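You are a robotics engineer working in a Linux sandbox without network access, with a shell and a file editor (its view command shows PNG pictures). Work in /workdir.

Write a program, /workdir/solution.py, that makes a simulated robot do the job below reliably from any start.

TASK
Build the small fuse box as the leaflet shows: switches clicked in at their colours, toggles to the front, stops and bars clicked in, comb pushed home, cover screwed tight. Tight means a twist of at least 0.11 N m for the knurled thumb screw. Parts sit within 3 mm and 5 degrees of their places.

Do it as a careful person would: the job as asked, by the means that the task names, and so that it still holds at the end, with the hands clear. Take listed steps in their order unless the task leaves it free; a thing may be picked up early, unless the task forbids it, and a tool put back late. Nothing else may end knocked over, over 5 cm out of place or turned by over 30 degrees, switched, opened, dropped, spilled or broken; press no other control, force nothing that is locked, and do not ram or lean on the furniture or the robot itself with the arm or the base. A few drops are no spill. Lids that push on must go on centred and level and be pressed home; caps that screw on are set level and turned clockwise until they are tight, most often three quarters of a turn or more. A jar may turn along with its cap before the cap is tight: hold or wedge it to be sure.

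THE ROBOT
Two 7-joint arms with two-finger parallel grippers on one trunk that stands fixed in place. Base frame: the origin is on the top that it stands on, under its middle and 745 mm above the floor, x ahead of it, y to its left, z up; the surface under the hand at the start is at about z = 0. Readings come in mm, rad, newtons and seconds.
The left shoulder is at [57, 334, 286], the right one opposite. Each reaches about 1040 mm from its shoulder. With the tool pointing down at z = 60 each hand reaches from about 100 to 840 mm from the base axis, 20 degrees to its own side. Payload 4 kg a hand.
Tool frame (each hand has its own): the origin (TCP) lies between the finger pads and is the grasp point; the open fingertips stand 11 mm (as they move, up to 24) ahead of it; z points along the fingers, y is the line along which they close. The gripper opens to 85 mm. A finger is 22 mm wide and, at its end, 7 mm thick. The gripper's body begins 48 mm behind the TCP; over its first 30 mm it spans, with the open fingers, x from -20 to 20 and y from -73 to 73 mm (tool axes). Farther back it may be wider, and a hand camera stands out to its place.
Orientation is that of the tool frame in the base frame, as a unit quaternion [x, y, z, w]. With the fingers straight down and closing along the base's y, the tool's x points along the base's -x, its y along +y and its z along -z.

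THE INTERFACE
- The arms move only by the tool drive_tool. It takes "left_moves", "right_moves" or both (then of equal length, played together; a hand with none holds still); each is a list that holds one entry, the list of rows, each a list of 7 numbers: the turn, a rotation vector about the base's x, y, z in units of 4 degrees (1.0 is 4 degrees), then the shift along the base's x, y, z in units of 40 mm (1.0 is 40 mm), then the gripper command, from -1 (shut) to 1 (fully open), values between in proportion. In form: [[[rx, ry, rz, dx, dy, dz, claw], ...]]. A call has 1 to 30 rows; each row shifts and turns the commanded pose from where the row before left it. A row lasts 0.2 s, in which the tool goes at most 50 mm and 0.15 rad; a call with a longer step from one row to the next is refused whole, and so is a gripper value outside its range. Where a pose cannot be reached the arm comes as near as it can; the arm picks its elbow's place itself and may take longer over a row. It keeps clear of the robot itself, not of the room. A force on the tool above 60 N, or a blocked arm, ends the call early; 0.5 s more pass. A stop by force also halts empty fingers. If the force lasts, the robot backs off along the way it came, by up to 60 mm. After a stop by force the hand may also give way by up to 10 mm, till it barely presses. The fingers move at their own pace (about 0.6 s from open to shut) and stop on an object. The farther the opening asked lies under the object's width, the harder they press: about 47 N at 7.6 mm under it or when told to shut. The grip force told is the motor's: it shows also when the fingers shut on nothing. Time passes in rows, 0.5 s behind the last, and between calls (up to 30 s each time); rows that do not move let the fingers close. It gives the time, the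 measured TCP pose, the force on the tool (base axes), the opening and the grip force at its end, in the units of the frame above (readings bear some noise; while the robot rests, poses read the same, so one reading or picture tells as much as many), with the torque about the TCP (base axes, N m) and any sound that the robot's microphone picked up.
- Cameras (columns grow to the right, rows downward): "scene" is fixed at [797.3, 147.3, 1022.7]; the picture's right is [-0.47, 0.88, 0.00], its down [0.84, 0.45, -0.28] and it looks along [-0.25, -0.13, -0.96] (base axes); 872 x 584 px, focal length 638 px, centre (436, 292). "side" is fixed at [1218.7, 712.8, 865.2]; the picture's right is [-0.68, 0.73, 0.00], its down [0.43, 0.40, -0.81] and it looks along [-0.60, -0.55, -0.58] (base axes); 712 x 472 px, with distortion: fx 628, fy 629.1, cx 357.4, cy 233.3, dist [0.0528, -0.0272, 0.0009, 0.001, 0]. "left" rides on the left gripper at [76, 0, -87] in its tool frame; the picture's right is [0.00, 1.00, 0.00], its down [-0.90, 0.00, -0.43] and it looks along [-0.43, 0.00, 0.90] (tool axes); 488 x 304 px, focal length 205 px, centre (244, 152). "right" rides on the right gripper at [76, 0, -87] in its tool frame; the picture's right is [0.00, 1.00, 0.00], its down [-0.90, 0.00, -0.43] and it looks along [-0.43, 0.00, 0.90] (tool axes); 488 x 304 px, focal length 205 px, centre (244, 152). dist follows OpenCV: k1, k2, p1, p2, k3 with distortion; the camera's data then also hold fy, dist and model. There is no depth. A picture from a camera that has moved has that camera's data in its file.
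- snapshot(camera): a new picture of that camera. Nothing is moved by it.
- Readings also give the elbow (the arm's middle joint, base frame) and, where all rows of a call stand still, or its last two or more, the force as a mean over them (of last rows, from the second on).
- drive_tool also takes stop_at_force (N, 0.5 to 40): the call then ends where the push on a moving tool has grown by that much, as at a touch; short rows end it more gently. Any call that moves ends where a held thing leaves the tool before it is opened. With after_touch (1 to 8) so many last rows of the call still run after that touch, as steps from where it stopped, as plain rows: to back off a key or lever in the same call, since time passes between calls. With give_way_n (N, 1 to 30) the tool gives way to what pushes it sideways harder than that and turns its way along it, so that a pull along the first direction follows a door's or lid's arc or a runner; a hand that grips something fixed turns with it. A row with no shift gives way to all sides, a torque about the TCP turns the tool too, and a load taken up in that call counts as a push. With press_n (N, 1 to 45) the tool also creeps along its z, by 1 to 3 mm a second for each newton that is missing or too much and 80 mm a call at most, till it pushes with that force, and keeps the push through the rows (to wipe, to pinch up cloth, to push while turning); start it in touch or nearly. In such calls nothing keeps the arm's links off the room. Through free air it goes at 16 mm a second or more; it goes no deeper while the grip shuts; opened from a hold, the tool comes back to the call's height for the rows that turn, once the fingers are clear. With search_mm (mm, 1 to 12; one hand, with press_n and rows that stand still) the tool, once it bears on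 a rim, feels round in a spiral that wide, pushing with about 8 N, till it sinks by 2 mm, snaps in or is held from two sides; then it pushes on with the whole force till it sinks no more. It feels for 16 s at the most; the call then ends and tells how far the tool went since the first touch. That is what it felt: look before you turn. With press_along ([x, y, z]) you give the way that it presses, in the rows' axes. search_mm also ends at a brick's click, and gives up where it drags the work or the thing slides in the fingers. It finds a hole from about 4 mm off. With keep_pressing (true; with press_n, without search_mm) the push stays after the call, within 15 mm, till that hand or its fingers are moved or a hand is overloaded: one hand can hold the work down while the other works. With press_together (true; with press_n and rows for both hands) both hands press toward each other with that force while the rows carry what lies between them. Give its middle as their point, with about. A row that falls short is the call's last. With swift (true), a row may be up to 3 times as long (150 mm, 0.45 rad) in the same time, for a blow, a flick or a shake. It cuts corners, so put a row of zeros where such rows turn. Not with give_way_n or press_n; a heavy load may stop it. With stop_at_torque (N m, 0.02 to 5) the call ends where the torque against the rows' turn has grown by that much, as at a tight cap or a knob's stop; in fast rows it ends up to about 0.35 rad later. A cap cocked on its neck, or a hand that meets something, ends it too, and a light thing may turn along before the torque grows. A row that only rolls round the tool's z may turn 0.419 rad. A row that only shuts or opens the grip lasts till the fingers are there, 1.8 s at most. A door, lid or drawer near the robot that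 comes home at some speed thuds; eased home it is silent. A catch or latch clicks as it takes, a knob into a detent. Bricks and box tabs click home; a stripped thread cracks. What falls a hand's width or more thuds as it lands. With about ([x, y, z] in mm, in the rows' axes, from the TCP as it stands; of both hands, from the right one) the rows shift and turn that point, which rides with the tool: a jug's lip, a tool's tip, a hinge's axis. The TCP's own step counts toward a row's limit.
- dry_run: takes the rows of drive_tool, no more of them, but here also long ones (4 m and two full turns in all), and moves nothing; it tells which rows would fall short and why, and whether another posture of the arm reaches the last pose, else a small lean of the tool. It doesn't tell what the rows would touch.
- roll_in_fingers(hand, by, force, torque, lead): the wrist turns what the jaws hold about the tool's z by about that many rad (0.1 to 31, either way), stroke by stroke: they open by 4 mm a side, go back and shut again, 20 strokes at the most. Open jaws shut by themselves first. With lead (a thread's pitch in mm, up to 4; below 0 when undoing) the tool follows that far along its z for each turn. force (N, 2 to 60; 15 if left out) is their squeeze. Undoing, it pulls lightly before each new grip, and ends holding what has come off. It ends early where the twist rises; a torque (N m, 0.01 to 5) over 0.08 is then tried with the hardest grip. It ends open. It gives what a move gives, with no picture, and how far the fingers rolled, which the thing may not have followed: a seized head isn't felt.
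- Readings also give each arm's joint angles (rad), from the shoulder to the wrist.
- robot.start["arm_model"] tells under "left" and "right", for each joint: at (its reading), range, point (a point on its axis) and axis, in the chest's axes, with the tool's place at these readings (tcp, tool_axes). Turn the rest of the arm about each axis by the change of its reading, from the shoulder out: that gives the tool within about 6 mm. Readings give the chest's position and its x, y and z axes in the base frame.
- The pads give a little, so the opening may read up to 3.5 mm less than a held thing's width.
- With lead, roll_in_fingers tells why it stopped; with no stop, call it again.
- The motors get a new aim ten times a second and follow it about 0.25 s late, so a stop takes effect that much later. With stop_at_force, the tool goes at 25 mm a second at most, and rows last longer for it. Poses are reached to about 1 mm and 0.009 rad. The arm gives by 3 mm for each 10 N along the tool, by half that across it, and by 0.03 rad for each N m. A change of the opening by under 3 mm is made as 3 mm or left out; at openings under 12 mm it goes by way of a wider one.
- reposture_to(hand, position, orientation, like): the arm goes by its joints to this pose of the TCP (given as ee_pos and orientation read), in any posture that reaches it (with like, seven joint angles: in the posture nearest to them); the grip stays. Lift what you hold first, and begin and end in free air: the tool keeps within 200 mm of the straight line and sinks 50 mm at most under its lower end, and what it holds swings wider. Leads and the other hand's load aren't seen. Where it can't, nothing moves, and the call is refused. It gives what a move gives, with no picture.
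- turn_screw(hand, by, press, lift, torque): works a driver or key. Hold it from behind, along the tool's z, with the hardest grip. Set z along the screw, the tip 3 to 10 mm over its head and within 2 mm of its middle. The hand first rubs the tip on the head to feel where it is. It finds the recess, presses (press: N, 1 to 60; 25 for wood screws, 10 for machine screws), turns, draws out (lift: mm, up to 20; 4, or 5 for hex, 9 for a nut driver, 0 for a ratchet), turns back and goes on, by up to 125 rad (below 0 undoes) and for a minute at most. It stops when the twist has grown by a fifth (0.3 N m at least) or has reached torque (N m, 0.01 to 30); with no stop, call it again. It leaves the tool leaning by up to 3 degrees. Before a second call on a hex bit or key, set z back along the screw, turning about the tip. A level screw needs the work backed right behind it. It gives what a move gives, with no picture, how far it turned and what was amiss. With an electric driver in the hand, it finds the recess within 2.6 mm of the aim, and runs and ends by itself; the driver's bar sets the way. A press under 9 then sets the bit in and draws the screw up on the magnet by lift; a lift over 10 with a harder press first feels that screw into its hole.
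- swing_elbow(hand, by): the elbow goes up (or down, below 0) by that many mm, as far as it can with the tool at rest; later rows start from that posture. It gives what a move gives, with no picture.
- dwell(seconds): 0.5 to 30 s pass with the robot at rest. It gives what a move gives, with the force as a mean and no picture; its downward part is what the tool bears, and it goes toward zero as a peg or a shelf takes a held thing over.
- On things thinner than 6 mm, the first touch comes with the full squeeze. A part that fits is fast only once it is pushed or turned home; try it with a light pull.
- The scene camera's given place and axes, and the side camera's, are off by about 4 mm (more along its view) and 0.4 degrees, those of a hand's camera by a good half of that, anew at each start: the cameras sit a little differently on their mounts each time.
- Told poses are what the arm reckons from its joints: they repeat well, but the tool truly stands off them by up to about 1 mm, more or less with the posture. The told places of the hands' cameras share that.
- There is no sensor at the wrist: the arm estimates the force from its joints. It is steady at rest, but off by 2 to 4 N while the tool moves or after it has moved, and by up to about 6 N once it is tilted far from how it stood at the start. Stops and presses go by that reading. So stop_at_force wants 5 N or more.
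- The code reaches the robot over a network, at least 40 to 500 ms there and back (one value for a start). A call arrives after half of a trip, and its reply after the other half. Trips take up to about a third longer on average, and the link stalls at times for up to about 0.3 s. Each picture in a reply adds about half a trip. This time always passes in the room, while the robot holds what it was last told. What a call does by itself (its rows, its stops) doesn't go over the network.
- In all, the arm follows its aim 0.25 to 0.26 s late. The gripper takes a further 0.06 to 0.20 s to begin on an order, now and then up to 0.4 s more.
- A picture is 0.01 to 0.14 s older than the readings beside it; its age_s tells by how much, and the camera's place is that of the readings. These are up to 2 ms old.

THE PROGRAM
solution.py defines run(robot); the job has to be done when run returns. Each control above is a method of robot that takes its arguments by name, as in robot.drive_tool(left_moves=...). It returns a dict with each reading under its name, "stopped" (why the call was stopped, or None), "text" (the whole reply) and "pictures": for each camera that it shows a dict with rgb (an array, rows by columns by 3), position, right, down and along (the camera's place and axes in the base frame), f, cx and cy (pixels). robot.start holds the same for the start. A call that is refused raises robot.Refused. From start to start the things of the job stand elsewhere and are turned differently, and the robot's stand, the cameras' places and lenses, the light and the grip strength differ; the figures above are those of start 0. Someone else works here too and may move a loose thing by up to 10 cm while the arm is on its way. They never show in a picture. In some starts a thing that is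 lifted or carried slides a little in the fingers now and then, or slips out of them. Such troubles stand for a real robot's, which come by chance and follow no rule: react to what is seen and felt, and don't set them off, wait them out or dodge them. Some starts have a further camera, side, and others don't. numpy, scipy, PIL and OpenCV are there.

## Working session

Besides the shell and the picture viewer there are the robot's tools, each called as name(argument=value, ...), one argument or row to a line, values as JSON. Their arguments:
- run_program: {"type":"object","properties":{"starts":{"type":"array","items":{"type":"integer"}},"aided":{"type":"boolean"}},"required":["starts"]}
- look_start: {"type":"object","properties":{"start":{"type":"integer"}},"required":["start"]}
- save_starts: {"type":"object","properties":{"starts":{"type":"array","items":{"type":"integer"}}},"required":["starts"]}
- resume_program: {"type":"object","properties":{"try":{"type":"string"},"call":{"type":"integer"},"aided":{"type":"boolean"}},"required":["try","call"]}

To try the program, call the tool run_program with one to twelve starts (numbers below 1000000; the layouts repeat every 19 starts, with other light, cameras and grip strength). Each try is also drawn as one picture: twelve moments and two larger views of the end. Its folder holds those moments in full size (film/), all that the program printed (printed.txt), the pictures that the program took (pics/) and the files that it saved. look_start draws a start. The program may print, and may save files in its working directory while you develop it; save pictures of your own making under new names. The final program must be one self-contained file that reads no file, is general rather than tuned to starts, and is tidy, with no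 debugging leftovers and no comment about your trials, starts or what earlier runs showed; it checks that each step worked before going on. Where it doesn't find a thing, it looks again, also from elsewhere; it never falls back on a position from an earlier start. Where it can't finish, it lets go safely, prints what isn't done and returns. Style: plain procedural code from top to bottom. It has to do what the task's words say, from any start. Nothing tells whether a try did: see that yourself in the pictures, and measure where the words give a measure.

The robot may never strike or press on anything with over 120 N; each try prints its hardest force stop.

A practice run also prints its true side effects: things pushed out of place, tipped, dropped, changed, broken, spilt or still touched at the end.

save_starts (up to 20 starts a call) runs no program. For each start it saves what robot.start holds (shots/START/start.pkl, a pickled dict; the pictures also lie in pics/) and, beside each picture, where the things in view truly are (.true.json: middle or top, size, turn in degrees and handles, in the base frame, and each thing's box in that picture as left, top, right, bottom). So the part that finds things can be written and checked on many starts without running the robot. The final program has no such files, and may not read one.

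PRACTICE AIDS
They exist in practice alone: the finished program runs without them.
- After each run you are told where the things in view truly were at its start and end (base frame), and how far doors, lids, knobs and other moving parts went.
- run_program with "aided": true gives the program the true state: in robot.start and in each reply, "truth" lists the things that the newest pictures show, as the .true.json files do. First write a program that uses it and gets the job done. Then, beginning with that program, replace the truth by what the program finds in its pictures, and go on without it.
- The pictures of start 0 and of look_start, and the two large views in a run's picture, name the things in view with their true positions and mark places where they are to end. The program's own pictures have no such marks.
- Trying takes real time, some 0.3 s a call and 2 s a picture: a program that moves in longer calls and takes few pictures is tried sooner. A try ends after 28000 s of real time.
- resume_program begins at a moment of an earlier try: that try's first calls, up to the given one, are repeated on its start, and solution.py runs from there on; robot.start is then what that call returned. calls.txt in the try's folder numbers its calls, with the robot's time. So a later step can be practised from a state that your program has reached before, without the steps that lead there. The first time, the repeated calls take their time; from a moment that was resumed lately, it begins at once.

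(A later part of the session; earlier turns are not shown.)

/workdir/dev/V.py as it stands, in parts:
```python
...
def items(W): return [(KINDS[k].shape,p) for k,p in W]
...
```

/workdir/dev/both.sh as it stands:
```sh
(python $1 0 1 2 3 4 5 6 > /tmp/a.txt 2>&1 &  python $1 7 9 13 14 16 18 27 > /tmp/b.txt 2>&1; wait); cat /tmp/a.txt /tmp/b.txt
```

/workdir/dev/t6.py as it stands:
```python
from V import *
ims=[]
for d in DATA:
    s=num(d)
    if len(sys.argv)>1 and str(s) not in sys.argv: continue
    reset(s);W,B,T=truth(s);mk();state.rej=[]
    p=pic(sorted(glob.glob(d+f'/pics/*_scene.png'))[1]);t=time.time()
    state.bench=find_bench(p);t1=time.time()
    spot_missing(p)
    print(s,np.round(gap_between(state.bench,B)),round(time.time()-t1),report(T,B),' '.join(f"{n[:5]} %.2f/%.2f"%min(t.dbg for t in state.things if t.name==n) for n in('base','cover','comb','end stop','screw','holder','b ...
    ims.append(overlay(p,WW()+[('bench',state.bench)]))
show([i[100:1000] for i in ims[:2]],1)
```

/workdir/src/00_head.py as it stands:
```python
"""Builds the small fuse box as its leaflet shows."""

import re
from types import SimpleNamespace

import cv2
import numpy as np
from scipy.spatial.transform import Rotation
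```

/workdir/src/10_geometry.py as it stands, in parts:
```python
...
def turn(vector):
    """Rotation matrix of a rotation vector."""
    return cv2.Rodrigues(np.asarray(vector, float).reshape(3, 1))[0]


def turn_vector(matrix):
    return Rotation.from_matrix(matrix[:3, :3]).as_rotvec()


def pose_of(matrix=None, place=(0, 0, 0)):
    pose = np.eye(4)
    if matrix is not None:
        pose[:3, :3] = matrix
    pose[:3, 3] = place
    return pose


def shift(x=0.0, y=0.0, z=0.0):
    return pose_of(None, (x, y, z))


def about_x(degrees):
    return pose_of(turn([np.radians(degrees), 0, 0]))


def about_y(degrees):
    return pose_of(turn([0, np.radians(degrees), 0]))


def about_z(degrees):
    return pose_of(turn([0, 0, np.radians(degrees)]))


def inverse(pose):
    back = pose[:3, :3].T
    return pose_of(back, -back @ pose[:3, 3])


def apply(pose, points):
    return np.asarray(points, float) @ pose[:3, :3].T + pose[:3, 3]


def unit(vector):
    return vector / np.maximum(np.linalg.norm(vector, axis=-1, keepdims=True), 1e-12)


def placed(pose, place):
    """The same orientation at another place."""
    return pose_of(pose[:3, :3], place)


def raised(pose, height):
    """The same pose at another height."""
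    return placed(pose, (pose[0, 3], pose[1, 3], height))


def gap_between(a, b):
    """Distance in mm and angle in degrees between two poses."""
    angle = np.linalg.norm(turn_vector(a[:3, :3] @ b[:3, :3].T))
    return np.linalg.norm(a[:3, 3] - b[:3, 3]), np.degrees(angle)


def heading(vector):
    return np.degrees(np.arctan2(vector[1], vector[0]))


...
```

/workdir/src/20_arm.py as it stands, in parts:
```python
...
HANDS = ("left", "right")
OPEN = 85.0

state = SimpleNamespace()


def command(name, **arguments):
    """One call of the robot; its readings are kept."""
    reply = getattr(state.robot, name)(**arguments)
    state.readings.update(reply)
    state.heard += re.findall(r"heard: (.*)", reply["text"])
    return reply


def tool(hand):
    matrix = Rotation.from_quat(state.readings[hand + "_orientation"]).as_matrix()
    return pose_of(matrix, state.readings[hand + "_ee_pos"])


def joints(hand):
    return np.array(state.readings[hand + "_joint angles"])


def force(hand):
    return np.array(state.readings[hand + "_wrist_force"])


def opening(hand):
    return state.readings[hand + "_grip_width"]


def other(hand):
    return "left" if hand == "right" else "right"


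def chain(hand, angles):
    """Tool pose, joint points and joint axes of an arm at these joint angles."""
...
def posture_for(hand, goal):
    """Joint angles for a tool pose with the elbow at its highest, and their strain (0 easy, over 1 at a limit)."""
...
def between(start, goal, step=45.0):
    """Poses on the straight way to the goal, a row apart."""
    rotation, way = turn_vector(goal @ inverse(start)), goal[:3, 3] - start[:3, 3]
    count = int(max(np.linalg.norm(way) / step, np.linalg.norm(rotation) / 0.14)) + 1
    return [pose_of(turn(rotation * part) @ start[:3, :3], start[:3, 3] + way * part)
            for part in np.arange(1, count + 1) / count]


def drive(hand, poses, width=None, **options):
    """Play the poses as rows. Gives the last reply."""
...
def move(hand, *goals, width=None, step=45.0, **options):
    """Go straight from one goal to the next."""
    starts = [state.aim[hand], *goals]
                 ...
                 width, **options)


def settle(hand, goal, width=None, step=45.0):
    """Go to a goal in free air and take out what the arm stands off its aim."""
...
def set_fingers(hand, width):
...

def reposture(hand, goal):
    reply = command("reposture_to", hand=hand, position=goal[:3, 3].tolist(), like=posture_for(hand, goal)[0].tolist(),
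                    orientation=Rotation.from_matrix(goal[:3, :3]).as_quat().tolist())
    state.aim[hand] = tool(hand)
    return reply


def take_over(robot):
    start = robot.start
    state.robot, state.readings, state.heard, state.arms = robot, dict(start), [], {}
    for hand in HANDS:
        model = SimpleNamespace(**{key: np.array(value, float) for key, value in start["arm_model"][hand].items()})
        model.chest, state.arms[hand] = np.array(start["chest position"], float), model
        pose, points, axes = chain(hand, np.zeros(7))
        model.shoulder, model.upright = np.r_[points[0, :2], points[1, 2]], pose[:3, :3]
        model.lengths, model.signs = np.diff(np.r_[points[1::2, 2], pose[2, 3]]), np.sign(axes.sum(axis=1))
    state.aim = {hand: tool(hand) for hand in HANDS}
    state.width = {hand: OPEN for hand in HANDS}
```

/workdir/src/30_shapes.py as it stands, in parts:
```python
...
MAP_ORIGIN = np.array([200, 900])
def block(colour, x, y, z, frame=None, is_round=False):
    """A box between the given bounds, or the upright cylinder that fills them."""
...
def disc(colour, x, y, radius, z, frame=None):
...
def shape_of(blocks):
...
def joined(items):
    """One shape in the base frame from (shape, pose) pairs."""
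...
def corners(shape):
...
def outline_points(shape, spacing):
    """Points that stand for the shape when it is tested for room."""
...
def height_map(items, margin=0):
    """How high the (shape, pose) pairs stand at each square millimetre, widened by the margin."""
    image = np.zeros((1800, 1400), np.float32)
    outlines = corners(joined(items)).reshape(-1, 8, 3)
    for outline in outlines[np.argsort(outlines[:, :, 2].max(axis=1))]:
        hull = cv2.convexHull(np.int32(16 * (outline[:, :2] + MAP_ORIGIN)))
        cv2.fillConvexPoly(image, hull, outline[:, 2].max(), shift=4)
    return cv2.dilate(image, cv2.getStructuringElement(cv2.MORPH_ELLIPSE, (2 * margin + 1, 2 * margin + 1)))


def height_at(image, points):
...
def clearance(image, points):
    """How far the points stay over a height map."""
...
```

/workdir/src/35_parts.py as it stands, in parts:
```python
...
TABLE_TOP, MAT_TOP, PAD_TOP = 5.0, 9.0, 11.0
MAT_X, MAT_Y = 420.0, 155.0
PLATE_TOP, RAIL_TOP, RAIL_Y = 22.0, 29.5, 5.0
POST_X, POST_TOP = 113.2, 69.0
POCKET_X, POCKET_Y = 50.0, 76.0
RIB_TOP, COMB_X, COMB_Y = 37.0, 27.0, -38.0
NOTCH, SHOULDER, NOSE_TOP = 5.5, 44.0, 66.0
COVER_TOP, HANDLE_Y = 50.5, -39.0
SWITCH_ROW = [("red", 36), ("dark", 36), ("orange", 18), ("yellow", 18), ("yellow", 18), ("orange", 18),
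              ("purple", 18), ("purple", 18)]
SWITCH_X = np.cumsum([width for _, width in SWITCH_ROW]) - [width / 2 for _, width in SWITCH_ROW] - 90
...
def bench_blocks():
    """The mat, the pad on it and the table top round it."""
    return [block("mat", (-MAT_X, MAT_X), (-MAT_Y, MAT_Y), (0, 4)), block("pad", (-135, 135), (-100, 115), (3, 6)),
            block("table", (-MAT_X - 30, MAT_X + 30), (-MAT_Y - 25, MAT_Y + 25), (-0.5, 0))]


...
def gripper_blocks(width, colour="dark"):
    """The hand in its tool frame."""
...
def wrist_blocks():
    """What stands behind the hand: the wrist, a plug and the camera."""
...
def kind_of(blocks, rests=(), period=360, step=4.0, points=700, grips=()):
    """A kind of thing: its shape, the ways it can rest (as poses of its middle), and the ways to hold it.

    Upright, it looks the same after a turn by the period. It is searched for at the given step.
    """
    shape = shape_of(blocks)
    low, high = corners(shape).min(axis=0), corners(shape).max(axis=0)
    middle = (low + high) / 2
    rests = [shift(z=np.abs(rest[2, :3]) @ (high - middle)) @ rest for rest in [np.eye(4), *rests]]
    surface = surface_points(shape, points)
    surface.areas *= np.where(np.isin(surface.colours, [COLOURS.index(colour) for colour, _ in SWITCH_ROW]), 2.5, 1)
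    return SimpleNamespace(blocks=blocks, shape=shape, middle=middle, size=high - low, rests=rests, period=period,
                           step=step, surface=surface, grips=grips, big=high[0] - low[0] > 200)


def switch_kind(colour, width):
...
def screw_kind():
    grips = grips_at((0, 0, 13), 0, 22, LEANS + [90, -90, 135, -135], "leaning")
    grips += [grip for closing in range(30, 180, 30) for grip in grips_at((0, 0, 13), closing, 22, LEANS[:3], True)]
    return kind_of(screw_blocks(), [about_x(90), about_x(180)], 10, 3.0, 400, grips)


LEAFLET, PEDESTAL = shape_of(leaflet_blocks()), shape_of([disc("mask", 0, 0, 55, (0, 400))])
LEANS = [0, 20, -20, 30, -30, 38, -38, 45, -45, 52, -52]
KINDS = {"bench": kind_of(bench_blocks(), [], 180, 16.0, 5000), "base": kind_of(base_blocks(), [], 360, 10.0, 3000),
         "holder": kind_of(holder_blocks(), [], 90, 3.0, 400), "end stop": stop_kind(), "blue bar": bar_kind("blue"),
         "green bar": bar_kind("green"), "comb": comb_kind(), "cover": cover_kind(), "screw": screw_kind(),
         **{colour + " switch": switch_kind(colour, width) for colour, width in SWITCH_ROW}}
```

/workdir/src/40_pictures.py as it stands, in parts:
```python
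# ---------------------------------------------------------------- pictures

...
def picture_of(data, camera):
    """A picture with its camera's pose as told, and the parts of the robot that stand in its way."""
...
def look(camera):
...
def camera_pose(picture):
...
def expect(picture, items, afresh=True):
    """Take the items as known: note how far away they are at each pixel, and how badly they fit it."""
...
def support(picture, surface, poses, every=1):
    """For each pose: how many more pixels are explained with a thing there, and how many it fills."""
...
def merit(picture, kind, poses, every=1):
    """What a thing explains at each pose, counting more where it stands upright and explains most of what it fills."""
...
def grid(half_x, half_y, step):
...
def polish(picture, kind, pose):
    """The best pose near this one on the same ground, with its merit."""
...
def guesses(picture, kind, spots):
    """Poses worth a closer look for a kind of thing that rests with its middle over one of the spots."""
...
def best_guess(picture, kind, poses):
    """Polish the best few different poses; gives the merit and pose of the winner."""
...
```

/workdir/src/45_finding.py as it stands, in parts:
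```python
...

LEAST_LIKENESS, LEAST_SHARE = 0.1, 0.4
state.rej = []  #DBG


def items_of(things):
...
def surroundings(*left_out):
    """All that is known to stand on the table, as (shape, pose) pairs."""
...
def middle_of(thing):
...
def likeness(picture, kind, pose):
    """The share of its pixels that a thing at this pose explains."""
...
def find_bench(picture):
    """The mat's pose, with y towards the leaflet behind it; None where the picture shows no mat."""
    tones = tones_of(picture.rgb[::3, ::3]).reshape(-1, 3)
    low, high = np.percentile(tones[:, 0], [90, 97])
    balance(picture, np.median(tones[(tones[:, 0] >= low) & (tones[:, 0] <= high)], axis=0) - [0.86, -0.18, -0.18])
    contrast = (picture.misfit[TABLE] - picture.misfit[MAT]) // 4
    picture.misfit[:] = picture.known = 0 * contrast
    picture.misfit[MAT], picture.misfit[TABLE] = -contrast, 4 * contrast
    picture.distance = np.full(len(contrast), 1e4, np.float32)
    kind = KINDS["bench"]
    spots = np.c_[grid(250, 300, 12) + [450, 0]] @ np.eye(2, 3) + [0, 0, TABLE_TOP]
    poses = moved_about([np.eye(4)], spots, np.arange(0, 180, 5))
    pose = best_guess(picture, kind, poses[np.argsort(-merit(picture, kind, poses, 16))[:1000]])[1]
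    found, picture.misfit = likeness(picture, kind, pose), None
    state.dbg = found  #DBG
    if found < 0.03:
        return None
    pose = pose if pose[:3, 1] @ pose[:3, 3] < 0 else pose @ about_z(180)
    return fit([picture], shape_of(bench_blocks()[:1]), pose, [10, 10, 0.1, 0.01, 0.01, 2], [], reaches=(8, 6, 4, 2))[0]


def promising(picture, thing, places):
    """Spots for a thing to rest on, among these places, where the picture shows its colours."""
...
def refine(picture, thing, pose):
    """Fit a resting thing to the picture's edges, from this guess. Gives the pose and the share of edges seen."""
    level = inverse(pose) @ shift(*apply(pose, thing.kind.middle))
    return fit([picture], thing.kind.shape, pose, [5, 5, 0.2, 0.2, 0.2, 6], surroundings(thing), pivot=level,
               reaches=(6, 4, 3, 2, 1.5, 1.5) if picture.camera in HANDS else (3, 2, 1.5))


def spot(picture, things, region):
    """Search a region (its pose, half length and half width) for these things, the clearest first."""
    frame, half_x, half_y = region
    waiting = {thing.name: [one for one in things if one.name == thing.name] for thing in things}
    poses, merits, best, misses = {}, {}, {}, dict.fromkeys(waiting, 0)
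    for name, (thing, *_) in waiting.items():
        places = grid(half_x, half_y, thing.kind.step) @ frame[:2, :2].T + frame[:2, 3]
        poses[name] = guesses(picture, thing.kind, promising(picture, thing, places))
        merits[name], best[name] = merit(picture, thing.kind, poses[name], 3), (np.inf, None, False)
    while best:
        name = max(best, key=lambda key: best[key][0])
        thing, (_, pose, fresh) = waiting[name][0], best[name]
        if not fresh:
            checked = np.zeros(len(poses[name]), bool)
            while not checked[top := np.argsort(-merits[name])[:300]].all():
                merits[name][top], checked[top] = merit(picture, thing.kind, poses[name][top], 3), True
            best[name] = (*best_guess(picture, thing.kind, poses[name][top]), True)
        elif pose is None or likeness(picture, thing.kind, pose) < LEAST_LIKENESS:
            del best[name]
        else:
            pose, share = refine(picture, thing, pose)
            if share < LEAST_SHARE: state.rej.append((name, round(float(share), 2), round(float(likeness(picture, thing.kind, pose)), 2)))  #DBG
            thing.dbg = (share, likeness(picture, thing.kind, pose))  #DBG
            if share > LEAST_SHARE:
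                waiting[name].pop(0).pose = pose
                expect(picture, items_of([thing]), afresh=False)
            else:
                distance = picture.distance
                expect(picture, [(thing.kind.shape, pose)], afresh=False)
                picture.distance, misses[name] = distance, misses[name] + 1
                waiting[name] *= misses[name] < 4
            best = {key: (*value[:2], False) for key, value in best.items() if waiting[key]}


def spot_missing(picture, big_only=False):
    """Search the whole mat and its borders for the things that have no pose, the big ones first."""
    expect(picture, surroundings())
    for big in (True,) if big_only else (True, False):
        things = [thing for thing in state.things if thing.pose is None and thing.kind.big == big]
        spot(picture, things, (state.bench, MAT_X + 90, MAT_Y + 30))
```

```bash
cd /workdir; python - <<'E'
s=open('src/45_finding.py').read()
a=s.index("def spot(");
s=s[:a]+'''def spot(picture, things, region):
    """Search a region (its pose, half length and half width) for these things, the clearest first."""
    frame, half_x, half_y = region
    waiting = {thing.name: [one for one in things if one.name == thing.name] for thing in things}
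    poses, best, misses = {}, {}, 0
    for name, (thing, *_) in waiting.items():
        places = grid(half_x, half_y, thing.kind.step) @ frame[:2, :2].T + frame[:2, 3]
        poses[name], best[name] = guesses(picture, thing.kind, promising(picture, thing, places)), (np.inf, None, False)
    while best and misses < 4 + len(things):
        name = max(best, key=lambda key: best[key][0])
        thing, (_, pose, fresh) = waiting[name][0], best[name]
        if not fresh:
            merits = merit(picture, thing.kind, poses[name], 4)
            poses[name] = poses[name][np.argsort(-merits)[:(merits > 0).sum()]]
            best[name] = (*best_guess(picture, thing.kind, poses[name][:300]), True)
            continue
        if pose is None or likeness(picture, thing.kind, pose) < LEAST_LIKENESS:
            del best[name]
            continue
        fitted, share = refine(picture, thing, pose)
        if share < LEAST_SHARE: state.rej.append((name, round(float(share), 2), round(float(likeness(picture, thing.kind, pose)), 2)))  #DBG
        thing.dbg = (share, likeness(picture, thing.kind, pose))  #DBG
        if share > LEAST_SHARE:
            waiting[name].pop(0).pose = fitted
            expect(picture, items_of([thing]), afresh=False)
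        else:
            distance = picture.distance
            expect(picture, [(thing.kind.shape, pose)], afresh=False)
            picture.distance, misses = distance, misses + 1
        best = {key: (*value[:2], False) for key, value in best.items() if waiting[key]}


def spot_missing(picture, volumes=(1e6, 5e4, 1e4, 0)):
    """Search the mat and its borders for the things that have no pose, in groups of falling volume."""
    expect(picture, surroundings())
    for most, least in zip((np.inf, *volumes), volumes):
        things = [thing for thing in state.things if thing.pose is None and least < thing.kind.size.prod() <= most]
        spot(picture, things, (state.bench, MAT_X + 90, MAT_Y + 30))
'''
s=s.replace("LEAST_LIKENESS, LEAST_SHARE = 0.1, 0.4","LEAST_LIKENESS, LEAST_SHARE = 0.1, 0.5")
open('src/45_finding.py','w').write(s)
E
sh dev/both.sh dev/t6.py | cut -c1-420
```

```text
0 [8. 0.] 6 [] base 0.81/0.57 cover 0.97/0.56 comb 0.97/0.35 end s 0.92/0.46 screw 0.62/0.11 holde 0.55/0.16 blue  1.00/0.29 dark  0.91/0.53 yello 0.96/0.36 [('holder', 0.4, 0.18), ('holder', 0.49, 0.17)]
1 [6. 0.] 12 ['holder MISSING'] base 0.77/0.56 cover 1.00/0.63 comb 0.90/0.41 end s 0.93/0.44 screw 0.88/0.33 holde 0.00/0.10 blue  0.96/0.22 dark  0.89/0.54 yello 0.88/0.45 [('holder', 0.43, 0.17), ('holder', 0.44, 0.17), ('holder', 0.18, 0.11), ('holder', 0.27, 0.11), ('holder', 0.0, 0.1)]
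2 [5. 0.] 8 [] base 0.78/0.57 cover 0.97/0.59 comb 0.96/0.41 end s 0.86/0.48 screw 0.75/0.36 holde 0.64/0.17 blue  0.69/0.31 dark  0.85/0.54 yello 0.91/0.44 [('holder', 0.45, 0.16)]
3 [13.  0.] 7 ['holder MISSING'] base 0.80/0.55 cover 0.99/0.58 comb 0.92/0.35 end s 0.95/0.47 screw 0.86/0.29 holde 0.26/0.18 blue  0.95/0.21 dark  0.89/0.52 yello 0.90/0.38 [('holder', 0.0, 0.19), ('holder', 0.33, 0.19), ('holder', 0.41, 0.18), ('holder', 0.15, 0.18), ('holder', 0.08, 0.15), ('holder', 0.26, 0.18)]
4 [3. 0.] 10 ['screw e=10 dy=0 tilt=0/90 [0.57 0.17]', 'holder MISSING'] base 0.80/0.55 cover 0.99/0.60 comb 0.88/0.36 end s 0.93/0.44 screw 0.57/0.17 holde 0.00/0.13 blue  0.93/0.21 dark  0.86/0.58 yello 0.90/0.44 [('blue bar', 0.13, 0.29), ('holder', 0.41, 0.18), ('holder', 0.34, 0.17), ('holder', 0.42, 0.14), ('holder', 0.08, 0.13), ('holder', 0.12, 0.16), ('holder', 0.0, 0.13)]
5 [10.  0.] 9 [] base 0.85/0.56 cover 0.98/0.59 comb 0.99/0.39 end s 0.89/0.52 screw 0.79/0.29 holde 0.57/0.14 blue  0.94/0.55 dark  0.91/0.53 yello 0.94/0.41 [('holder', 0.43, 0.18), ('holder', 0.35, 0.18), ('holder', 0.0, 0.15)]
6 [7. 0.] 6 [] base 0.80/0.56 cover 0.97/0.60 comb 0.95/0.35 end s 0.89/0.43 screw 0.74/0.23 holde 0.55/0.11 blue  0.98/0.41 dark  0.89/0.55 yello 0.91/0.37 [('holder', 0.41, 0.19), ('holder', 0.49, 0.18)]
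7 [11.  0.] 9 [] base 0.74/0.54 cover 0.82/0.56 comb 0.96/0.36 end s 0.92/0.47 screw 0.75/0.24 holde 0.54/0.16 blue  0.98/0.32 dark  0.95/0.54 yello 0.88/0.31 [('holder', 0.0, 0.28), ('holder', 0.37, 0.18), ('holder', 0.3, 0.18)]
9 [2. 0.] 9 ['holder MISSING', 'holder MISSING'] base 0.76/0.53 cover 0.81/0.51 comb 0.97/0.37 end s 0.96/0.47 screw 0.74/0.35 holde 0.00/0.00 blue  0.86/0.33 dark  0.91/0.52 yello 0.91/0.39 [('holder', 0.0, 0.19), ('holder', 0.09, 0.18), ('holder', 0.15, 0.23), ('holder', 0.37, 0.17), ('holder', 0.48, 0.17), ('holder', 0.0, 0.15)]
13 [10.  0.] 8 ['holder MISSING'] base 0.81/0.57 cover 0.99/0.62 comb 0.91/0.41 end s 0.95/0.46 screw 0.71/0.29 holde 0.38/0.10 blue  0.94/0.23 dark  0.92/0.53 yello 0.93/0.41 [('holder', 0.42, 0.18), ('holder', 0.33, 0.17), ('holder', 0.38, 0.1)]
14 [5. 0.] 10 ['holder MISSING', 'holder MISSING'] base 0.78/0.58 cover 0.98/0.60 comb 0.95/0.42 end s 0.96/0.46 screw 0.81/0.32 holde 0.00/0.00 blue  0.96/0.50 dark  0.84/0.53 yello 0.83/0.42 [('holder', 0.35, 0.17), ('holder', 0.43, 0.17), ('holder', 0.35, 0.12)]
16 [8. 0.] 10 ['holder MISSING'] base 0.81/0.58 cover 0.99/0.61 comb 0.89/0.43 end s 0.94/0.49 screw 0.68/0.30 holde 0.19/0.14 blue  0.98/0.46 dark  0.87/0.50 yello 0.88/0.46 [('holder', 0.48, 0.19), ('holder', 0.45, 0.19), ('holder', 0.19, 0.14)]
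18 [5. 0.] 6 ['holder MISSING', 'holder MISSING'] base 0.78/0.58 cover 0.98/0.59 comb 0.92/0.34 end s 0.92/0.44 screw 0.75/0.30 holde 0.00/0.00 blue  0.98/0.26 dark  0.92/0.54 yello 0.92/0.35 [('holder', 0.49, 0.2), ('holder', 0.43, 0.19), ('holder', 0.4, 0.18), ('holder', 0.16, 0.14), ('holder', 0.17, 0.12), ('holder', 0.15, 0.11)]
27 [3. 0.] 6 [] base 0.86/0.47 cover 1.00/0.58 comb 0.92/0.36 end s 0.94/0.41 screw 0.77/0.24 holde 0.53/0.18 blue  0.74/0.23 dark  0.92/0.55 yello 0.90/0.33 []
```

```bash
cd /workdir; python - <<'E'
s=open('src/35_parts.py').read()
s=s.replace('''    """The mat, the pad on it and the table top round it."""''','''    """The mat, its pad and label, and the table top round it."""''')
s=s.replace('''            block("table", (-MAT_X - 30''','''            block("mask", (-414, -320), (-154, -133), (3, 4.2)),
            block("table", (-MAT_X - 30''')
s=s.replace('shape_of([disc("mask", 0, 0, 55, (0, 400))])','shape_of([disc("mask", 0, 0, 47, (0, 400))])')
s=s.replace("[about_x(90), about_x(180)], 10, 3.0, 400, grips)","[about_x(90), about_x(180)], 30, 3.0, 400, grips)")
s=s.replace('''    return SimpleNamespace(blocks=blocks, shape=shape, middle=middle, size=high - low, rests=rests, period=period,
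                           step=step, surface=surface, grips=grips, big=high[0] - low[0] > 200)
''','''    return SimpleNamespace(blocks=blocks, shape=shape, middle=middle, size=high - low, rests=rests, period=period,
                           step=step, surface=surface, grips=grips, big=high[0] - low[0] > 200,
                           outline=outline_points(shape, step))
''')
s=s.replace('''LEAFLET, PEDESTAL =''','''WRIST_OUTLINE = outline_points(shape_of(wrist_blocks()), 8)
LEAFLET, PEDESTAL =''')
open('src/35_parts.py','w').write(s)

s=open('src/30_shapes.py').read()
s=s.replace('''    outlines = corners(joined(items)).reshape(-1, 8, 3)
''','''    shape = joined(items)
    outlines = corners(shape).reshape(-1, 8, 3)
    for number in np.flatnonzero(shape.rounds & (shape.poses[:, 2, 2] > 0.99)):
        ring = [about_z(45 * corner)[:3, 0] * 1.05 + [0, 0, 1] for corner in range(8)]
        outlines[number] = apply(shape.poses[number], ring * shape.halves[number])
''')
open('src/30_shapes.py','w').write(s)

s=open('src/20_arm.py').read()
s=s.replace('''def reposture(hand, goal):
    reply = command("reposture_to", hand=hand, position=goal[:3, 3].tolist(), like=posture_for(hand, goal)[0].tolist(),
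                    orientation=Rotation.from_matrix(goal[:3, :3]).as_quat().tolist())
    state.aim[hand] = tool(hand)
    return reply
''','''def reposture(hand, goal, angles, splits=2):
    """Go by the joints to a pose with these angles; a way that is refused is tried in halves."""
    try:
        command("reposture_to", hand=hand, position=goal[:3, 3].tolist(), like=angles.tolist(),
                orientation=Rotation.from_matrix(goal[:3, :3]).as_quat().tolist())
    except state.robot.Refused as refusal:
        log("REFUSED", str(refusal)[:200])  #DBG
        if splits:
            halfway = (joints(hand) + angles) / 2
            reposture(hand, chain(hand, halfway)[0], halfway, splits - 1)
            reposture(hand, goal, angles, splits - 1)
    state.aim[hand] = tool(hand)
''')
s=s.replace("    except state.robot.Refused as refusal:\n","    except state.robot.Refused as refusal:  #DBG    except state.robot.Refused:\n")
s=s.replace('''    state.width = {hand: OPEN for hand in HANDS}''','''    state.width = {hand: OPEN for hand in HANDS}''')
s=s.replace('''def command(name, **arguments):
    """One call of the robot; its readings are kept."""
    reply = getattr(state.robot, name)(**arguments)
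''','''def log(*words):  #DBG
    text = " ".join(f"{word:.2f}" if isinstance(word, (float, np.floating)) else np.array2string(word, precision=1, suppress_small=True, separator=",").replace(" ", "") if isinstance(word, np.ndarray) else str(word) for word in words)  #DBG
    open("log.txt", "a").write(f"[{state.calls} {state.readings['clock']:.0f}] {text}\\n")  #DBG
#DBG
#DBG
def command(name, **arguments):
    """One call of the robot; its readings are kept."""
    state.calls += 1  #DBG
    reply = getattr(state.robot, name)(**arguments)
    if reply.get("stopped") or "heard" in reply["text"] or "out of reach" in reply["text"]: log("  *", name, str(reply.get("stopped"))[:90], re.findall(r"heard: (.*)", reply["text"]), "out of reach" * ("out of reach" in reply["text"]))  #DBG
''')
s=s.replace("state = SimpleNamespace()\n","state = SimpleNamespace()\nstate.calls = 0  #DBG\n")
open('src/20_arm.py','w').write(s)

s=open('src/00_head.py').read()
s=s.replace("import re\n","import re\nfrom functools import cache\n")
open('src/00_head.py','w').write(s)

s=open('src/45_finding.py').read()
s=s.replace("state.rej = []  #DBG\n","")
s=s.replace('''        if share < LEAST_SHARE: state.rej.append((name, round(float(share), 2), round(float(likeness(picture, thing.kind, pose)), 2)))  #DBG
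''','''        if name != "holder" and (share < 0.7 or picture.camera in HANDS): log("  spot", picture.camera, name, apply(fitted, thing.kind.middle), heading(fitted[:3, 0]), "up", fitted[2, 2], "share", share, "like", likeness(picture, thing.kind, pose))  #DBG
''')
s=s.replace("    state.dbg = found  #DBG\n","")
s=s.replace('''    level = inverse(pose) @ shift(*apply(pose, thing.kind.middle))
    return fit([picture], thing.kind.shape, pose, [5, 5, 0.2, 0.2, 0.2, 6], surroundings(thing), pivot=level,
''','''    level = inverse(pose) @ shift(*apply(pose, thing.kind.middle))
    return fit([picture], thing.kind.shape, pose, [5, 5, 0.3, 0.2, 0.2, 6], surroundings(thing), pivot=level,
''')
s+='''

def locate(hand, thing):
    """Find a thing with a hand's camera: where it is thought to be, or else round about."""
    picture, frame = look(hand), shift(*middle_of(thing))
    thing.pose = None
    expect(picture, surroundings())
    for reach in (5 * thing.kind.step, 130):
        if thing.pose is None:
            spot(picture, [thing], (frame, reach, reach))
    if thing.name == "screw":
        spot(picture, [one for one in state.things if one.name == "holder" and one.pose is None], (frame, 90, 90))
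    return thing.pose is not None


def check_hold(picture, hand):
    """Measure how the held thing sits in the fingers. False where the picture doesn't show it there."""
    thing, here = state.held, tool(hand)
    expect(picture, surroundings())
    turns = np.array([about_y(angle) for angle in np.arange(-45, 46, 3)])
    slides = np.array([shift(x, 0, z) for x, z in grid(20, 20, 2)])
    poses = np.float32(here @ (slides[:, None] @ turns).reshape(-1, 4, 4) @ thing.hold)
    slid = poses[support(picture, thing.kind.surface, poses, 6)[0].argsort()[-300:]]
    slid = slid[support(picture, thing.kind.surface, slid)[0].argmax()]
    fits = [fit([picture], thing.kind.shape, guess, [3, 0.7, 3, 0.5, 4, 0.7], surroundings(), pivot=inverse(guess) @ here)
            for guess in (here @ thing.hold, pose_of(turn(turn_vector(slid)), slid[:3, 3]))]
    pose, share = fits[1] if fits[1][1] > fits[0][1] + 0.03 else fits[0]
    change = inverse(here) @ pose @ inverse(thing.hold)  #DBG
    log("  hold", change[:3, 3], np.degrees(turn_vector(change)), "share", fits[0][1], fits[1][1], "like", likeness(picture, thing.kind, pose), "w", opening(hand))  #DBG
    if share > LEAST_SHARE:
        thing.hold = inverse(here) @ pose
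        expect(picture, [(thing.kind.shape, pose)], afresh=False)
        picture.hand.append((thing.kind.shape, pose))
    return share > LEAST_SHARE


def check_base(picture):
    """Measure afresh where the base stands with all that is built on it."""
    base = state.base
    before, share = base.pose, 0
    level = shift(*before[:2, 3], PAD_TOP) @ about_z(heading(before[:3, 0]))
    pose, share = fit([picture], base.kind.shape, level, [4, 4, 0.8, 0.2, 0.2, 3], surroundings(base))
    change = inverse(before) @ pose  #DBG
    log("  base", change[:3, 3], np.degrees(turn_vector(change)), "share", share)  #DBG
    base.pose = pose if share > 0.6 else None
    if base.pose is None:
        expect(picture, surroundings())
        spot(picture, [base], (level, 120, 120))
    found = base.pose is not None
    base.pose = base.pose if found else before
    return found
'''
s=s.replace("    before, share = base.pose, 0\n","    before = base.pose\n")
open('src/45_finding.py','w').write(s)
E
cat > src/50_planning.py <<'E'
# ---------------------------------------------------------------- planning

LIFT = 115.0
ROOMS = ((16, 5, 0.0), (9, 2, 0.4), (6, 0, 1.5))  # spare opening, margin round the fingers, cost


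def hover(pose, height=LIFT):
    return shift(z=height) @ pose


@cache
def hand_outline(width):
    return np.r_[outline_points(shape_of(gripper_blocks(min(width, OPEN))), 3.5), WRIST_OUTLINE]


def grounds_for(thing):
    """Height maps of what stands round a thing, one for each margin."""
    return [height_map(surroundings(thing), margin) for _, margin, _ in ROOMS]


def room_for(pose, width, grounds):
    """How much wider than the thing the fingers can open at this tool pose, and what that tightness costs."""
    for (spare, _, cost), ground in zip(ROOMS, grounds):
        if all(clearance(ground, apply(pose, hand_outline(round(wide)))) > 0.2 for wide in (width, width + spare)):
            return spare, cost
    return 0, np.inf


def effort(pose, width, grounds):
    """What it costs each hand to hold a thing at this tool pose; infinite where it can't."""
    lean = np.degrees(np.arccos(np.clip(-pose[2, 2], -1, 1)))
    if lean > 62 or abs(pose[2, 1]) > 0.3:
        return np.full(2, np.inf)
    strains = np.array([max(posture_for(hand, place)[1] for place in (pose, hover(pose))) for hand in HANDS])
    return strains + lean / 40 + (room_for(pose, width, grounds)[1] if strains.min() < np.inf else 0)


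def efforts(kind, pose, grounds, seating=False):
    """The efforts of all grips on a thing at this pose, for each hand."""
    return np.array([effort(pose @ grip.pose, grip.width, grounds) if grip.seats or not seating else [np.inf] * 2
                     for grip in kind.grips])


def seats_for(kind, seat):
    """The ways in which a thing fits its seat on the base."""
    return [seat @ about_z(angle) for angle in range(0, 360, kind.period)]


def seating_efforts(kind, seat, grounds):
    return np.min([efforts(kind, state.base.pose @ way, grounds, True) for way in seats_for(kind, seat)], axis=0)


def free_poses(kind, grounds):
    """Poses in which a thing can be put down on free parts of the mat."""
    room = cv2.distanceTransform(np.uint8(np.abs(grounds[0] - MAT_TOP) < 0.6), cv2.DIST_L2, 3)
    poses = []
    for _ in range(9):
        place = cv2.minMaxLoc(room)[3]
        cv2.circle(room, place, 70, 0, -1)
        spot_pose = placed(state.bench, [*(place - MAP_ORIGIN), MAT_TOP])
        poses += [spot_pose @ about_z(angle) @ rest @ shift(*-kind.middle)
                  for angle in range(0, 360, 45) for rest in kind.rests]
    return [pose for pose in poses if np.abs(height_at(grounds[0], apply(pose, kind.outline)) - MAT_TOP).max() < 0.6]


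def detours(kind, seat, grounds):
    """Poses to put a thing down in, the efforts of the grips there, and what remains to do from each."""
    poses, seating = free_poses(kind, grounds), seating_efforts(kind, seat, grounds)
    table = np.array([efforts(kind, pose, grounds) for pose in poses]).reshape(-1, *seating.shape)
    risk, onward = np.array([2.0 if pose[2, 2] > 0.9 else 3.0 for pose in poses]), seating
    for _ in range(3):
        remaining = (table + onward).min(axis=(1, 2), initial=np.inf) + risk
        onward = np.minimum(seating, (table + remaining[:, None, None]).min(axis=0, initial=np.inf))
    return poses, onward, remaining


def choose_grip(thing, seat):
    """The best way to take a thing up on its way to its seat: cost, hand and grip."""
    kind, grounds = thing.kind, grounds_for(thing)
    gaps = [[gap_between(tool(hand), hover(thing.pose @ grip.pose)) for hand in HANDS] for grip in kind.grips]
    here = efforts(kind, thing.pose, grounds) + np.minimum(np.array(gaps) @ [0.004, 0.004], 0.5)
    costs = here + seating_efforts(kind, seat, grounds)
    if costs.min() > 3 and here.min() < np.inf:
        costs = here + detours(kind, seat, grounds)[1]
    grip, hand = np.unravel_index(costs.argmin(), costs.shape)
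    return costs.min(), HANDS[hand], kind.grips[grip]


def choose_seat(hand, seat):
    """Of the ways in which the held thing fits its seat, the best that the hand can reach; None if there is none."""
    thing, ways = state.held, seats_for(state.held.kind, seat)
    grounds, poses = grounds_for(thing), [state.base.pose @ way @ inverse(thing.hold) for way in ways]
    costs = [effort(pose, thing.grip.width, grounds)[HANDS.index(hand)] + 0.002 * gap_between(pose, tool(hand))[1]
             for pose in poses]
    slid, turned = gap_between(inverse(thing.hold), thing.grip.pose)
    log("  seat costs", np.array(costs), "slid", slid, turned)  #DBG
    return ways[np.argmin(costs)] if min(costs) < np.inf and thing.grip.seats and slid < 8 and turned < 10 else None


def choose_rest(hand, seat):
    """Where to put the held thing down so as to take it up better; None if there is nowhere."""
    thing, grounds = state.held, grounds_for(state.held)
    poses, _, remaining = detours(thing.kind, seat, grounds)
    costs = [effort(pose @ inverse(thing.hold), thing.grip.width, grounds)[HANDS.index(hand)] + min(rest, 30)
             for pose, rest in zip(poses, remaining)]
    return poses[np.argmin(costs)] if min(costs, default=np.inf) < np.inf else None


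def way_room(hand, poses, ground, outline):
    """How far the hand stays over everything while it goes by its joints from pose to pose."""
    postures = [posture_for(hand, pose)[0] for pose in poses]
    if any(angles is None for angles in postures):
        return -np.inf
    return min(clearance(ground, apply(chain(hand, start + (end - start) * part)[0], outline))
               for start, end in zip(postures, postures[1:]) for part in np.linspace(0.05, 0.95, 16))


def plan_way(hand, goal):
    """Poses to pass by the joints, from straight over the tool's place to straight over the goal."""
    start, ground, outline = tool(hand), height_map(surroundings(), 8), hand_outline(round(state.width[hand]))
    if state.held:
        outline = np.r_[hand_outline(round(opening(hand))), apply(state.held.hold, state.held.kind.outline)]
    best = (-np.inf, [start, goal])
    for height in range(100, 420, 30):
        first, last = [raised(pose, max(pose[2, 3], height)) for pose in (start, goal)]
        first, last = [high if posture_for(hand, high)[1] < 2 else low for high, low in zip((first, last), best[1][::len(best[1]) - 1])]
        middle = shift(*(first[:3, 3] + last[:3, 3]) / 2)
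        for stops in ([], [placed(first, middle[:3, 3])], [placed(last, middle[:3, 3])], [placed(first, last[:3, 3])],
                      [placed(last, first[:3, 3])]):
            if all(posture_for(hand, pose)[1] < 2 for pose in stops):
                room = way_room(hand, [first, *stops, last], ground, outline)
                best = max(best, (room, [first, *stops, last]), key=lambda pair: pair[0])
                if room > 15:
                    return best[1]
    log("  TIGHT WAY", best[0])  #DBG
    return best[1]


def parking(hand):
    side = 1 if hand == "left" else -1
    return shift(*state.arms[hand].shoulder[:2]) @ about_z(35 * side) @ shift(480, 0, 380) @ about_z(90 * side) @ POINT_DOWN


def views_of(hand, target, count):
    """Tool poses, well apart, from which a hand's camera looks down at the target."""
    ground, views = height_map(surroundings(), 15), []
    for aside in (0, 70):
        aim = target + aside * unit((state.arms[hand].shoulder - target) * [1, 1, 0])
        for lean in (0, 20):
            away = about_z(heading(target - state.arms[hand].shoulder)) @ about_y(-lean)
            for angle in range(0, 360, 15):
                pose = away @ about_z(angle) @ POINT_DOWN
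                pose = placed(pose, aim - apply(pose @ state.lens, [0, 0, 290]))
                if clearance(ground, apply(pose, hand_outline(OPEN))) > 20:
                    views.append((posture_for(hand, pose)[1] + aside / 200 + lean / 60, pose))
    views, chosen = [view for view in views if view[0] < 2], []
    while views and len(chosen) < count:
        chosen.append(min(views, key=lambda view: view[0] - sum(
            np.sqrt(gap_between(view[1], pose)[1] / 90) for pose in chosen))[1])
    return chosen
E
cat > src/60_handling.py <<'E'
# ---------------------------------------------------------------- handling

DOWN = np.array([0.0, 0.0, -1.0])


def travel(hand, goal, alone=True):
    """Bring a hand over everything to a pose in free air, with the other arm out of its way."""
    if alone:
        park(other(hand))
    distance, angle = gap_between(tool(hand), goal)
    state.aim[hand] = tool(hand)
    if distance > 30 or angle > 12:
        first, *stops = plan_way(hand, goal)
        if first[2, 3] > tool(hand)[2, 3] + 2:
            move(hand, first, step=25)
        for pose in stops:
            reposture(hand, pose, posture_for(hand, pose)[0])
    return gap_between(tool(hand), hover(goal, tool(hand)[2, 3] - goal[2, 3]))[0] < 35 and settle(hand, goal, step=25)


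def park(hand):
    if gap_between(tool(hand), parking(hand))[0] > 30:
        travel(hand, parking(hand), alone=False)


def lower(hand, goal):
    """Go gently to a goal among other things. False where the hand meets something on the way."""
    state.aim[hand] = tool(hand)
    return not move(hand, goal, stop_at_force=10)["stopped"]


def rise(hand, height):
    """Straight up to this height, gently at first."""
    start = state.aim[hand]
    gentle = raised(start, min(height, start[2, 3] + 24))
    return not drive(hand, between(start, gentle, 6) + between(gentle, raised(start, height), 15))["stopped"]


def survey():
    """With both arms out of the way, check where everything is and search for what isn't there."""
    for hand in HANDS:
        park(hand)
    picture = look("scene")
    expect(picture, surroundings())
    expect(picture, surroundings(*state.things))
    for thing in state.things:
        if thing.pose is not None:
            pose, share = refine(picture, thing, thing.pose)
            moved = gap_between(pose @ shift(*thing.kind.middle), thing.pose @ shift(*thing.kind.middle))[0]
            if share < 0.6 or likeness(picture, thing.kind, pose) < LEAST_LIKENESS or moved > 6:
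                log("  gone", thing.name, share, likeness(picture, thing.kind, pose), moved)  #DBG
                thing.pose = None
    spot_missing(picture)
    log("survey: missing", [thing.name for thing in state.things if thing.pose is None])  #DBG


def calibrate(hand):
    """Find how a hand's camera sits on its mount, from views of the base from three sides."""
    base, pictures = state.base, []
    for pose in views_of(hand, apply(base.pose, [0, 0, 20]), 3):
        if travel(hand, pose):
            pictures.append(look(hand))
    if len(pictures) < 3:
        return False
    state.mount[hand] = np.eye(4)
    expect(pictures[0], surroundings())
    expect(pictures[0], surroundings(base))
    pose, share = fit(pictures, base.kind.shape, polish(pictures[0], base.kind, base.pose)[1], [6, 6, 0.05, 0.01, 0.01, 3],
                      surroundings(base), [2.5] * 3 + [0.3] * 3, (12, 9, 6, 4, 3, 2, 1.5, 1.5))
    log("calibrated", hand, state.mount[hand][:3, 3], np.degrees(turn_vector(state.mount[hand])), "share", share, "base", pose[:3, 3], heading(pose[:3, 0]))  #DBG
    if share > 0.6:
        base.pose = pose
    return share > 0.6


def holding(hand, width):
    return width - 5 < opening(hand) < width + 3


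def let_go(hand, pose=None):
    """Open the fingers just wide enough and draw the hand up. The thing is then at this pose, or lost."""
    thing, state.held = state.held, None
    spare = room_for(tool(hand), thing.grip.width, grounds_for(thing))[0]
    set_fingers(hand, min(OPEN, thing.grip.width + max(spare, 6)))
    thing.pose = pose
    if pose is not None:
        rise(hand, tool(hand)[2, 3] + LIFT)


def pick_up(hand, thing, grip):
    """From over the thing: look once more from near by, grip it and lift it."""
    grasp, height = thing.pose @ grip.pose, tool(hand)[2, 3]
    spare = room_for(grasp, grip.width, grounds_for(thing))[0]
    set_fingers(hand, min(OPEN, grip.width + spare))
    depth = apply(thing.pose, thing.kind.outline)[:, 2].max() - apply(grasp, hand_outline(round(grip.width)))[:, 2].min()
    settle(hand, raised(grasp, height))
    clear = lower(hand, hover(grasp, depth + 12))
    if clear:
        pose, share = refine(look(hand), thing, thing.pose)
        moved = gap_between(pose @ grip.pose, grasp)
        log("  near", (pose @ grip.pose - grasp)[:3, 3], moved[1], "share", share, "spare", spare)  #DBG
        clear = share > LEAST_SHARE and moved[0] < 5 and moved[1] < 6
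    if clear:
        thing.pose, grasp = pose, pose @ grip.pose
        settle(hand, hover(grasp, depth + 10))
        clear = lower(hand, grasp)
        if not clear:
            for neighbour in state.things:
                neighbour.doubted = True
    if clear:
        set_fingers(hand, 0)
        log("  gripped", opening(hand), "F", force(hand), "err", (tool(hand) - grasp)[:3, 3])  #DBG
        clear = holding(hand, grip.width)
        if not clear:
            set_fingers(hand, min(OPEN, grip.width + spare))
    if clear:
        state.held, thing.grip, thing.pose = thing, grip, None
        thing.hold = inverse(grip.pose)
    rise(hand, height)
    return clear


def still_held(hand):
    """Look at the held thing. Gives the picture, or None where the thing is gone from the fingers."""
    picture = look(hand)
    if opening(hand) > 1.5 and check_hold(picture, hand):
        return picture
    return None


def put_down(hand, seat):
    """Set the held thing down on a free part of the mat; from where it falls short, it is searched for later."""
    thing = state.held
    for _ in range(3):
        pose = choose_rest(hand, seat)
        if pose is None:
            break
        goal = pose @ inverse(thing.hold)
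        log("put down at", apply(pose, thing.kind.middle), heading(pose[:3, 0]), "up", pose[2, 2], "tool z", goal[:3, 2] * 90)  #DBG
        if not (travel(hand, hover(goal)) and still_held(hand)):
            break
        if gap_between(pose @ inverse(thing.hold), goal)[1] < 4:
            goal = pose @ inverse(thing.hold)
            settle(hand, hover(goal))
            lower(hand, hover(goal, -1.0))
            if tool(hand)[2, 3] < goal[2, 3] + 4:
                return let_go(hand, pose)
            rise(hand, goal[2, 3] + LIFT)
    if opening(hand) > 1.5:
        lower(hand, hover(tool(hand), -2 * LIFT))
    let_go(hand, tool(hand) @ thing.hold if opening(hand) > 1.5 else None)


def line_up(hand, way):
    """The tool pose that has the held thing in its seat, from one picture of both; None where one isn't seen."""
    picture = still_held(hand)
    if picture and check_base(picture):
        return state.base.pose @ way @ inverse(state.held.hold)
    return None


def bring_over(hand, seat, gap, aside=0.0):
    """Bring the held thing down to this gap over its seat, so far aside along the rail.

    Gives the way it fits and the tool pose that has it seated, or None.
    """
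    for _ in range(3):
        way = choose_seat(hand, seat)
        if way is None:
            break
        planned = state.base.pose @ way @ inverse(state.held.hold)
        goal = line_up(hand, way) if travel(hand, hover(planned)) else None
        if goal is None:
            break
        if max(gap_between(goal, planned)) > 6:
            continue
        offset = shift(*aside * state.base.pose[:3, 0])
        settle(hand, offset @ hover(goal))
        seated = line_up(hand, way) if lower(hand, offset @ hover(goal, gap)) else None
        if seated is not None and max(gap_between(seated, goal)) < 5:
            log("  lined up", (seated - goal)[:3, 3], gap_between(seated, goal)[1])  #DBG
            return way, seated
        rise(hand, goal[2, 3] + LIFT)
    return None, None


def push(hand, way, most, rest):
    """Push on in short steps, giving way to the sides, till something snaps or the force is reached."""
    state.heard.clear()
    trace = []  #DBG
    for _ in range(14):
        felt = force(hand) - rest
        along = -felt @ way
        trace.append(f"{tool(hand)[:3, 3] @ way:.1f}:{along:.0f}")  #DBG
        if along > most or "snap" in "".join(state.heard):
            break
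        if move(hand, shift(*(4 * way + 0.25 * (felt + along * way) * (along > 6))) @ state.aim[hand])["stopped"]:
            break
    log("  push", *trace, state.heard, felt)  #DBG
    move(hand, tool(hand))
    return "snap" in "".join(state.heard)


def build_in(thing, way):
    """From now on the thing counts as a piece of the base."""
    blocks = state.base.kind.blocks + [(way @ pose, *rest) for pose, *rest in thing.kind.blocks]
    state.base.kind = kind_of(blocks, [], 360, 10.0, 4000)
    state.things = [one for one in state.things if one is not thing]


def sits_well(hand, thing, way, tolerance=2.0):
    """Check in a picture that a thing sits in its seat."""
    picture = look(hand)
    thing.pose = state.base.pose @ way
    if not check_base(picture):
        return False
    seated = state.base.pose @ way
    thing.pose, share = fit([picture], thing.kind.shape, seated, [3, 3, 0.5, 1, 1, 4], surroundings(thing),
                            pivot=shift(*thing.kind.middle))
    distance, angle = gap_between(thing.pose, seated)
    log("  sits", (inverse(seated) @ thing.pose)[:3, 3], angle, "share", share)  #DBG
    return share > LEAST_SHARE and distance < tolerance and (angle < 4 or thing.name == "screw")


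def click_in(hand, seat):
    """Press the held switch, stop or bar into its seat till it clicks."""
    thing = state.held
    aside = 0.0 if "bar" in thing.name else 2.5 * (np.sign(seat[0, 3]) if "stop" in thing.name else 1)
    for attempt in range(3):
        way, seated = bring_over(hand, seat, 12, aside)
        if way is None:
            return False
        seated = shift(*0.1 * aside * state.base.pose[:3, 0]) @ seated
        settle(hand, hover(seated, 10))
        rest = force(hand)
        lower(hand, hover(seated, 1))
        log("  down", (tool(hand) - seated)[:3, 3], force(hand) - rest)  #DBG
        clicked = tool(hand)[2, 3] < seated[2, 3] + 4 and push(hand, DOWN, 44 + 4 * attempt, rest)
        log("  after", (tool(hand) - seated)[:3, 3], force(hand) - rest, "w", opening(hand))  #DBG
        if not clicked:
            clicked = not lower(hand, hover(tool(hand), 15)) and opening(hand) > 1.5
        if clicked:
            let_go(hand, state.base.pose @ way)
            sits_well(hand, thing, way)
            build_in(thing, way)
            return True
        rise(hand, seated[2, 3] + LIFT)
    return False


def install(name, seat, fasten):
    """Fetch a thing of this name, by way of the mat where it needs another grip, and fasten it at its seat."""
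    seen, searches = None, 0
    log("=====", name)  #DBG
    for _ in range(30):
        plans = [(*choose_grip(thing, seat), thing) for thing in state.things
                 if thing.name == name and thing.pose is not None and state.base.pose is not None]
        cost, hand, grip, thing = min(plans, key=lambda plan: plan[0], default=(np.inf, None, None, None))
        if cost == np.inf:
            searches += 1
            if searches > 3:
                break
            survey()
            continue
        above = hover(thing.pose @ grip.pose)
        distance, angle = gap_between(tool(hand), above)
        log("plan", hand, "cost", cost, "grip", grip.width, grip.seats, "tool", above[:3, 3], heading(above[:3, 0]), "lean", np.degrees(np.arccos(-above[2, 2] * 0.999999)))  #DBG
        if seen is not thing or distance > 30 or angle > 15:
            seen = thing if travel(hand, above) and locate(hand, thing) else None
            continue
        seen = None
        if pick_up(hand, thing, grip):
            if still_held(hand) and fasten(hand, seat):
                return True
            if state.held:
                put_down(hand, seat)
    return False
E
cat > src/70_job.py <<'E'
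# ---------------------------------------------------------------- the job

def get_ready(robot):
    """Clear the view, find the mat and everything on it, and learn how the cameras sit."""
    take_over(robot)
    state.lens = inverse(tool("left")) @ picture_of(robot.start["pictures"]["left"], "left").told
    state.mount, state.mat_tones, state.held = {camera: np.eye(4) for camera in ("scene", *HANDS)}, {}, None
    names = ["base", *[name for name, _, _ in STEPS], "holder", "holder"]
    state.things = [SimpleNamespace(name=name, kind=KINDS[name], pose=None) for name in names]
    state.base = state.things[0]
    for hand in HANDS:
        reposture(hand, parking(hand), posture_for(hand, parking(hand))[0])
    for _ in range(3):
        picture = look("scene")
        state.bench = find_bench(picture)
        if state.bench is None:
            continue
        for thing in state.things:
            thing.pose = None
        spot_missing(picture, [1e6])
        seen_at = state.base.pose
        if seen_at is not None and all(calibrate(hand) for hand in HANDS[::-1]):
            correction = state.base.pose @ inverse(seen_at)
            state.mount["scene"] = inverse(picture.told) @ correction @ camera_pose(picture)
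            log("scene correction", (state.base.pose - seen_at)[:3, 3])  #DBG
            fit([picture], state.base.kind.shape, state.base.pose, np.full(6, 1e-3), [], [4] * 3 + [0.2] * 3, (3, 2, 1.5))
            state.bench = find_bench(picture)
            for thing in state.things[1:]:
                thing.pose = None
            spot_missing(picture)
            log("ready: missing", [thing.name for thing in state.things if thing.pose is None])  #DBG
            return True
    return False


STEPS = [*[(colour + " switch", shift(x, RAIL_Y, RAIL_TOP - NOTCH), click_in)
           for (colour, _), x in zip(SWITCH_ROW, SWITCH_X)],
         *[("end stop", shift(94.4 * end, RAIL_Y, RAIL_TOP - NOTCH), click_in) for end in (-1, 1)],
         ("blue bar", shift(-POCKET_X, POCKET_Y, PLATE_TOP), click_in),
         ("green bar", shift(POCKET_X, POCKET_Y, PLATE_TOP), click_in),
         ("comb", shift(COMB_X, -58, RIB_TOP), None),
         ("cover", shift(0, 0, PLATE_TOP), None),
         *[("screw", shift(POST_X * end, RAIL_Y, PLATE_TOP + COVER_TOP - 6.8), None) for end in (-1, 1)]]


def run(robot):
    done = 0
    if get_ready(robot):
        while done < 12 and install(*STEPS[done]):
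            done += 1
    for hand in HANDS:
        park(hand)
    print("done", done, state.readings["clock"])
E
cat > build.py <<'E'
"""concatenates src/*.py into solution.py; 'final' strips the debug lines"""
import glob,sys,re
final='final' in sys.argv
parts=[open(f).read().strip('\n') for f in sorted(glob.glob('/workdir/src/*.py'))]
text=parts[0]+'\n\n'+'\n\n\n'.join(parts[1:])+'\n'
if final:
    out=[]
    for l in text.split('\n'):
        if '#DBG' in l:
            rest=l.split('#DBG',1)[1]
            if rest.strip(): out.append(rest)
        else: out.append(l)
    text='\n'.join(out)
open('/workdir/solution.py','w').write(text)
print(len(text.split('\n')),'lines')
E
python build.py; python -c "
import time;t=time.time()
import solution;print(time.time()-t)"
```

```text
1541 lines
0.5651135444641113
```

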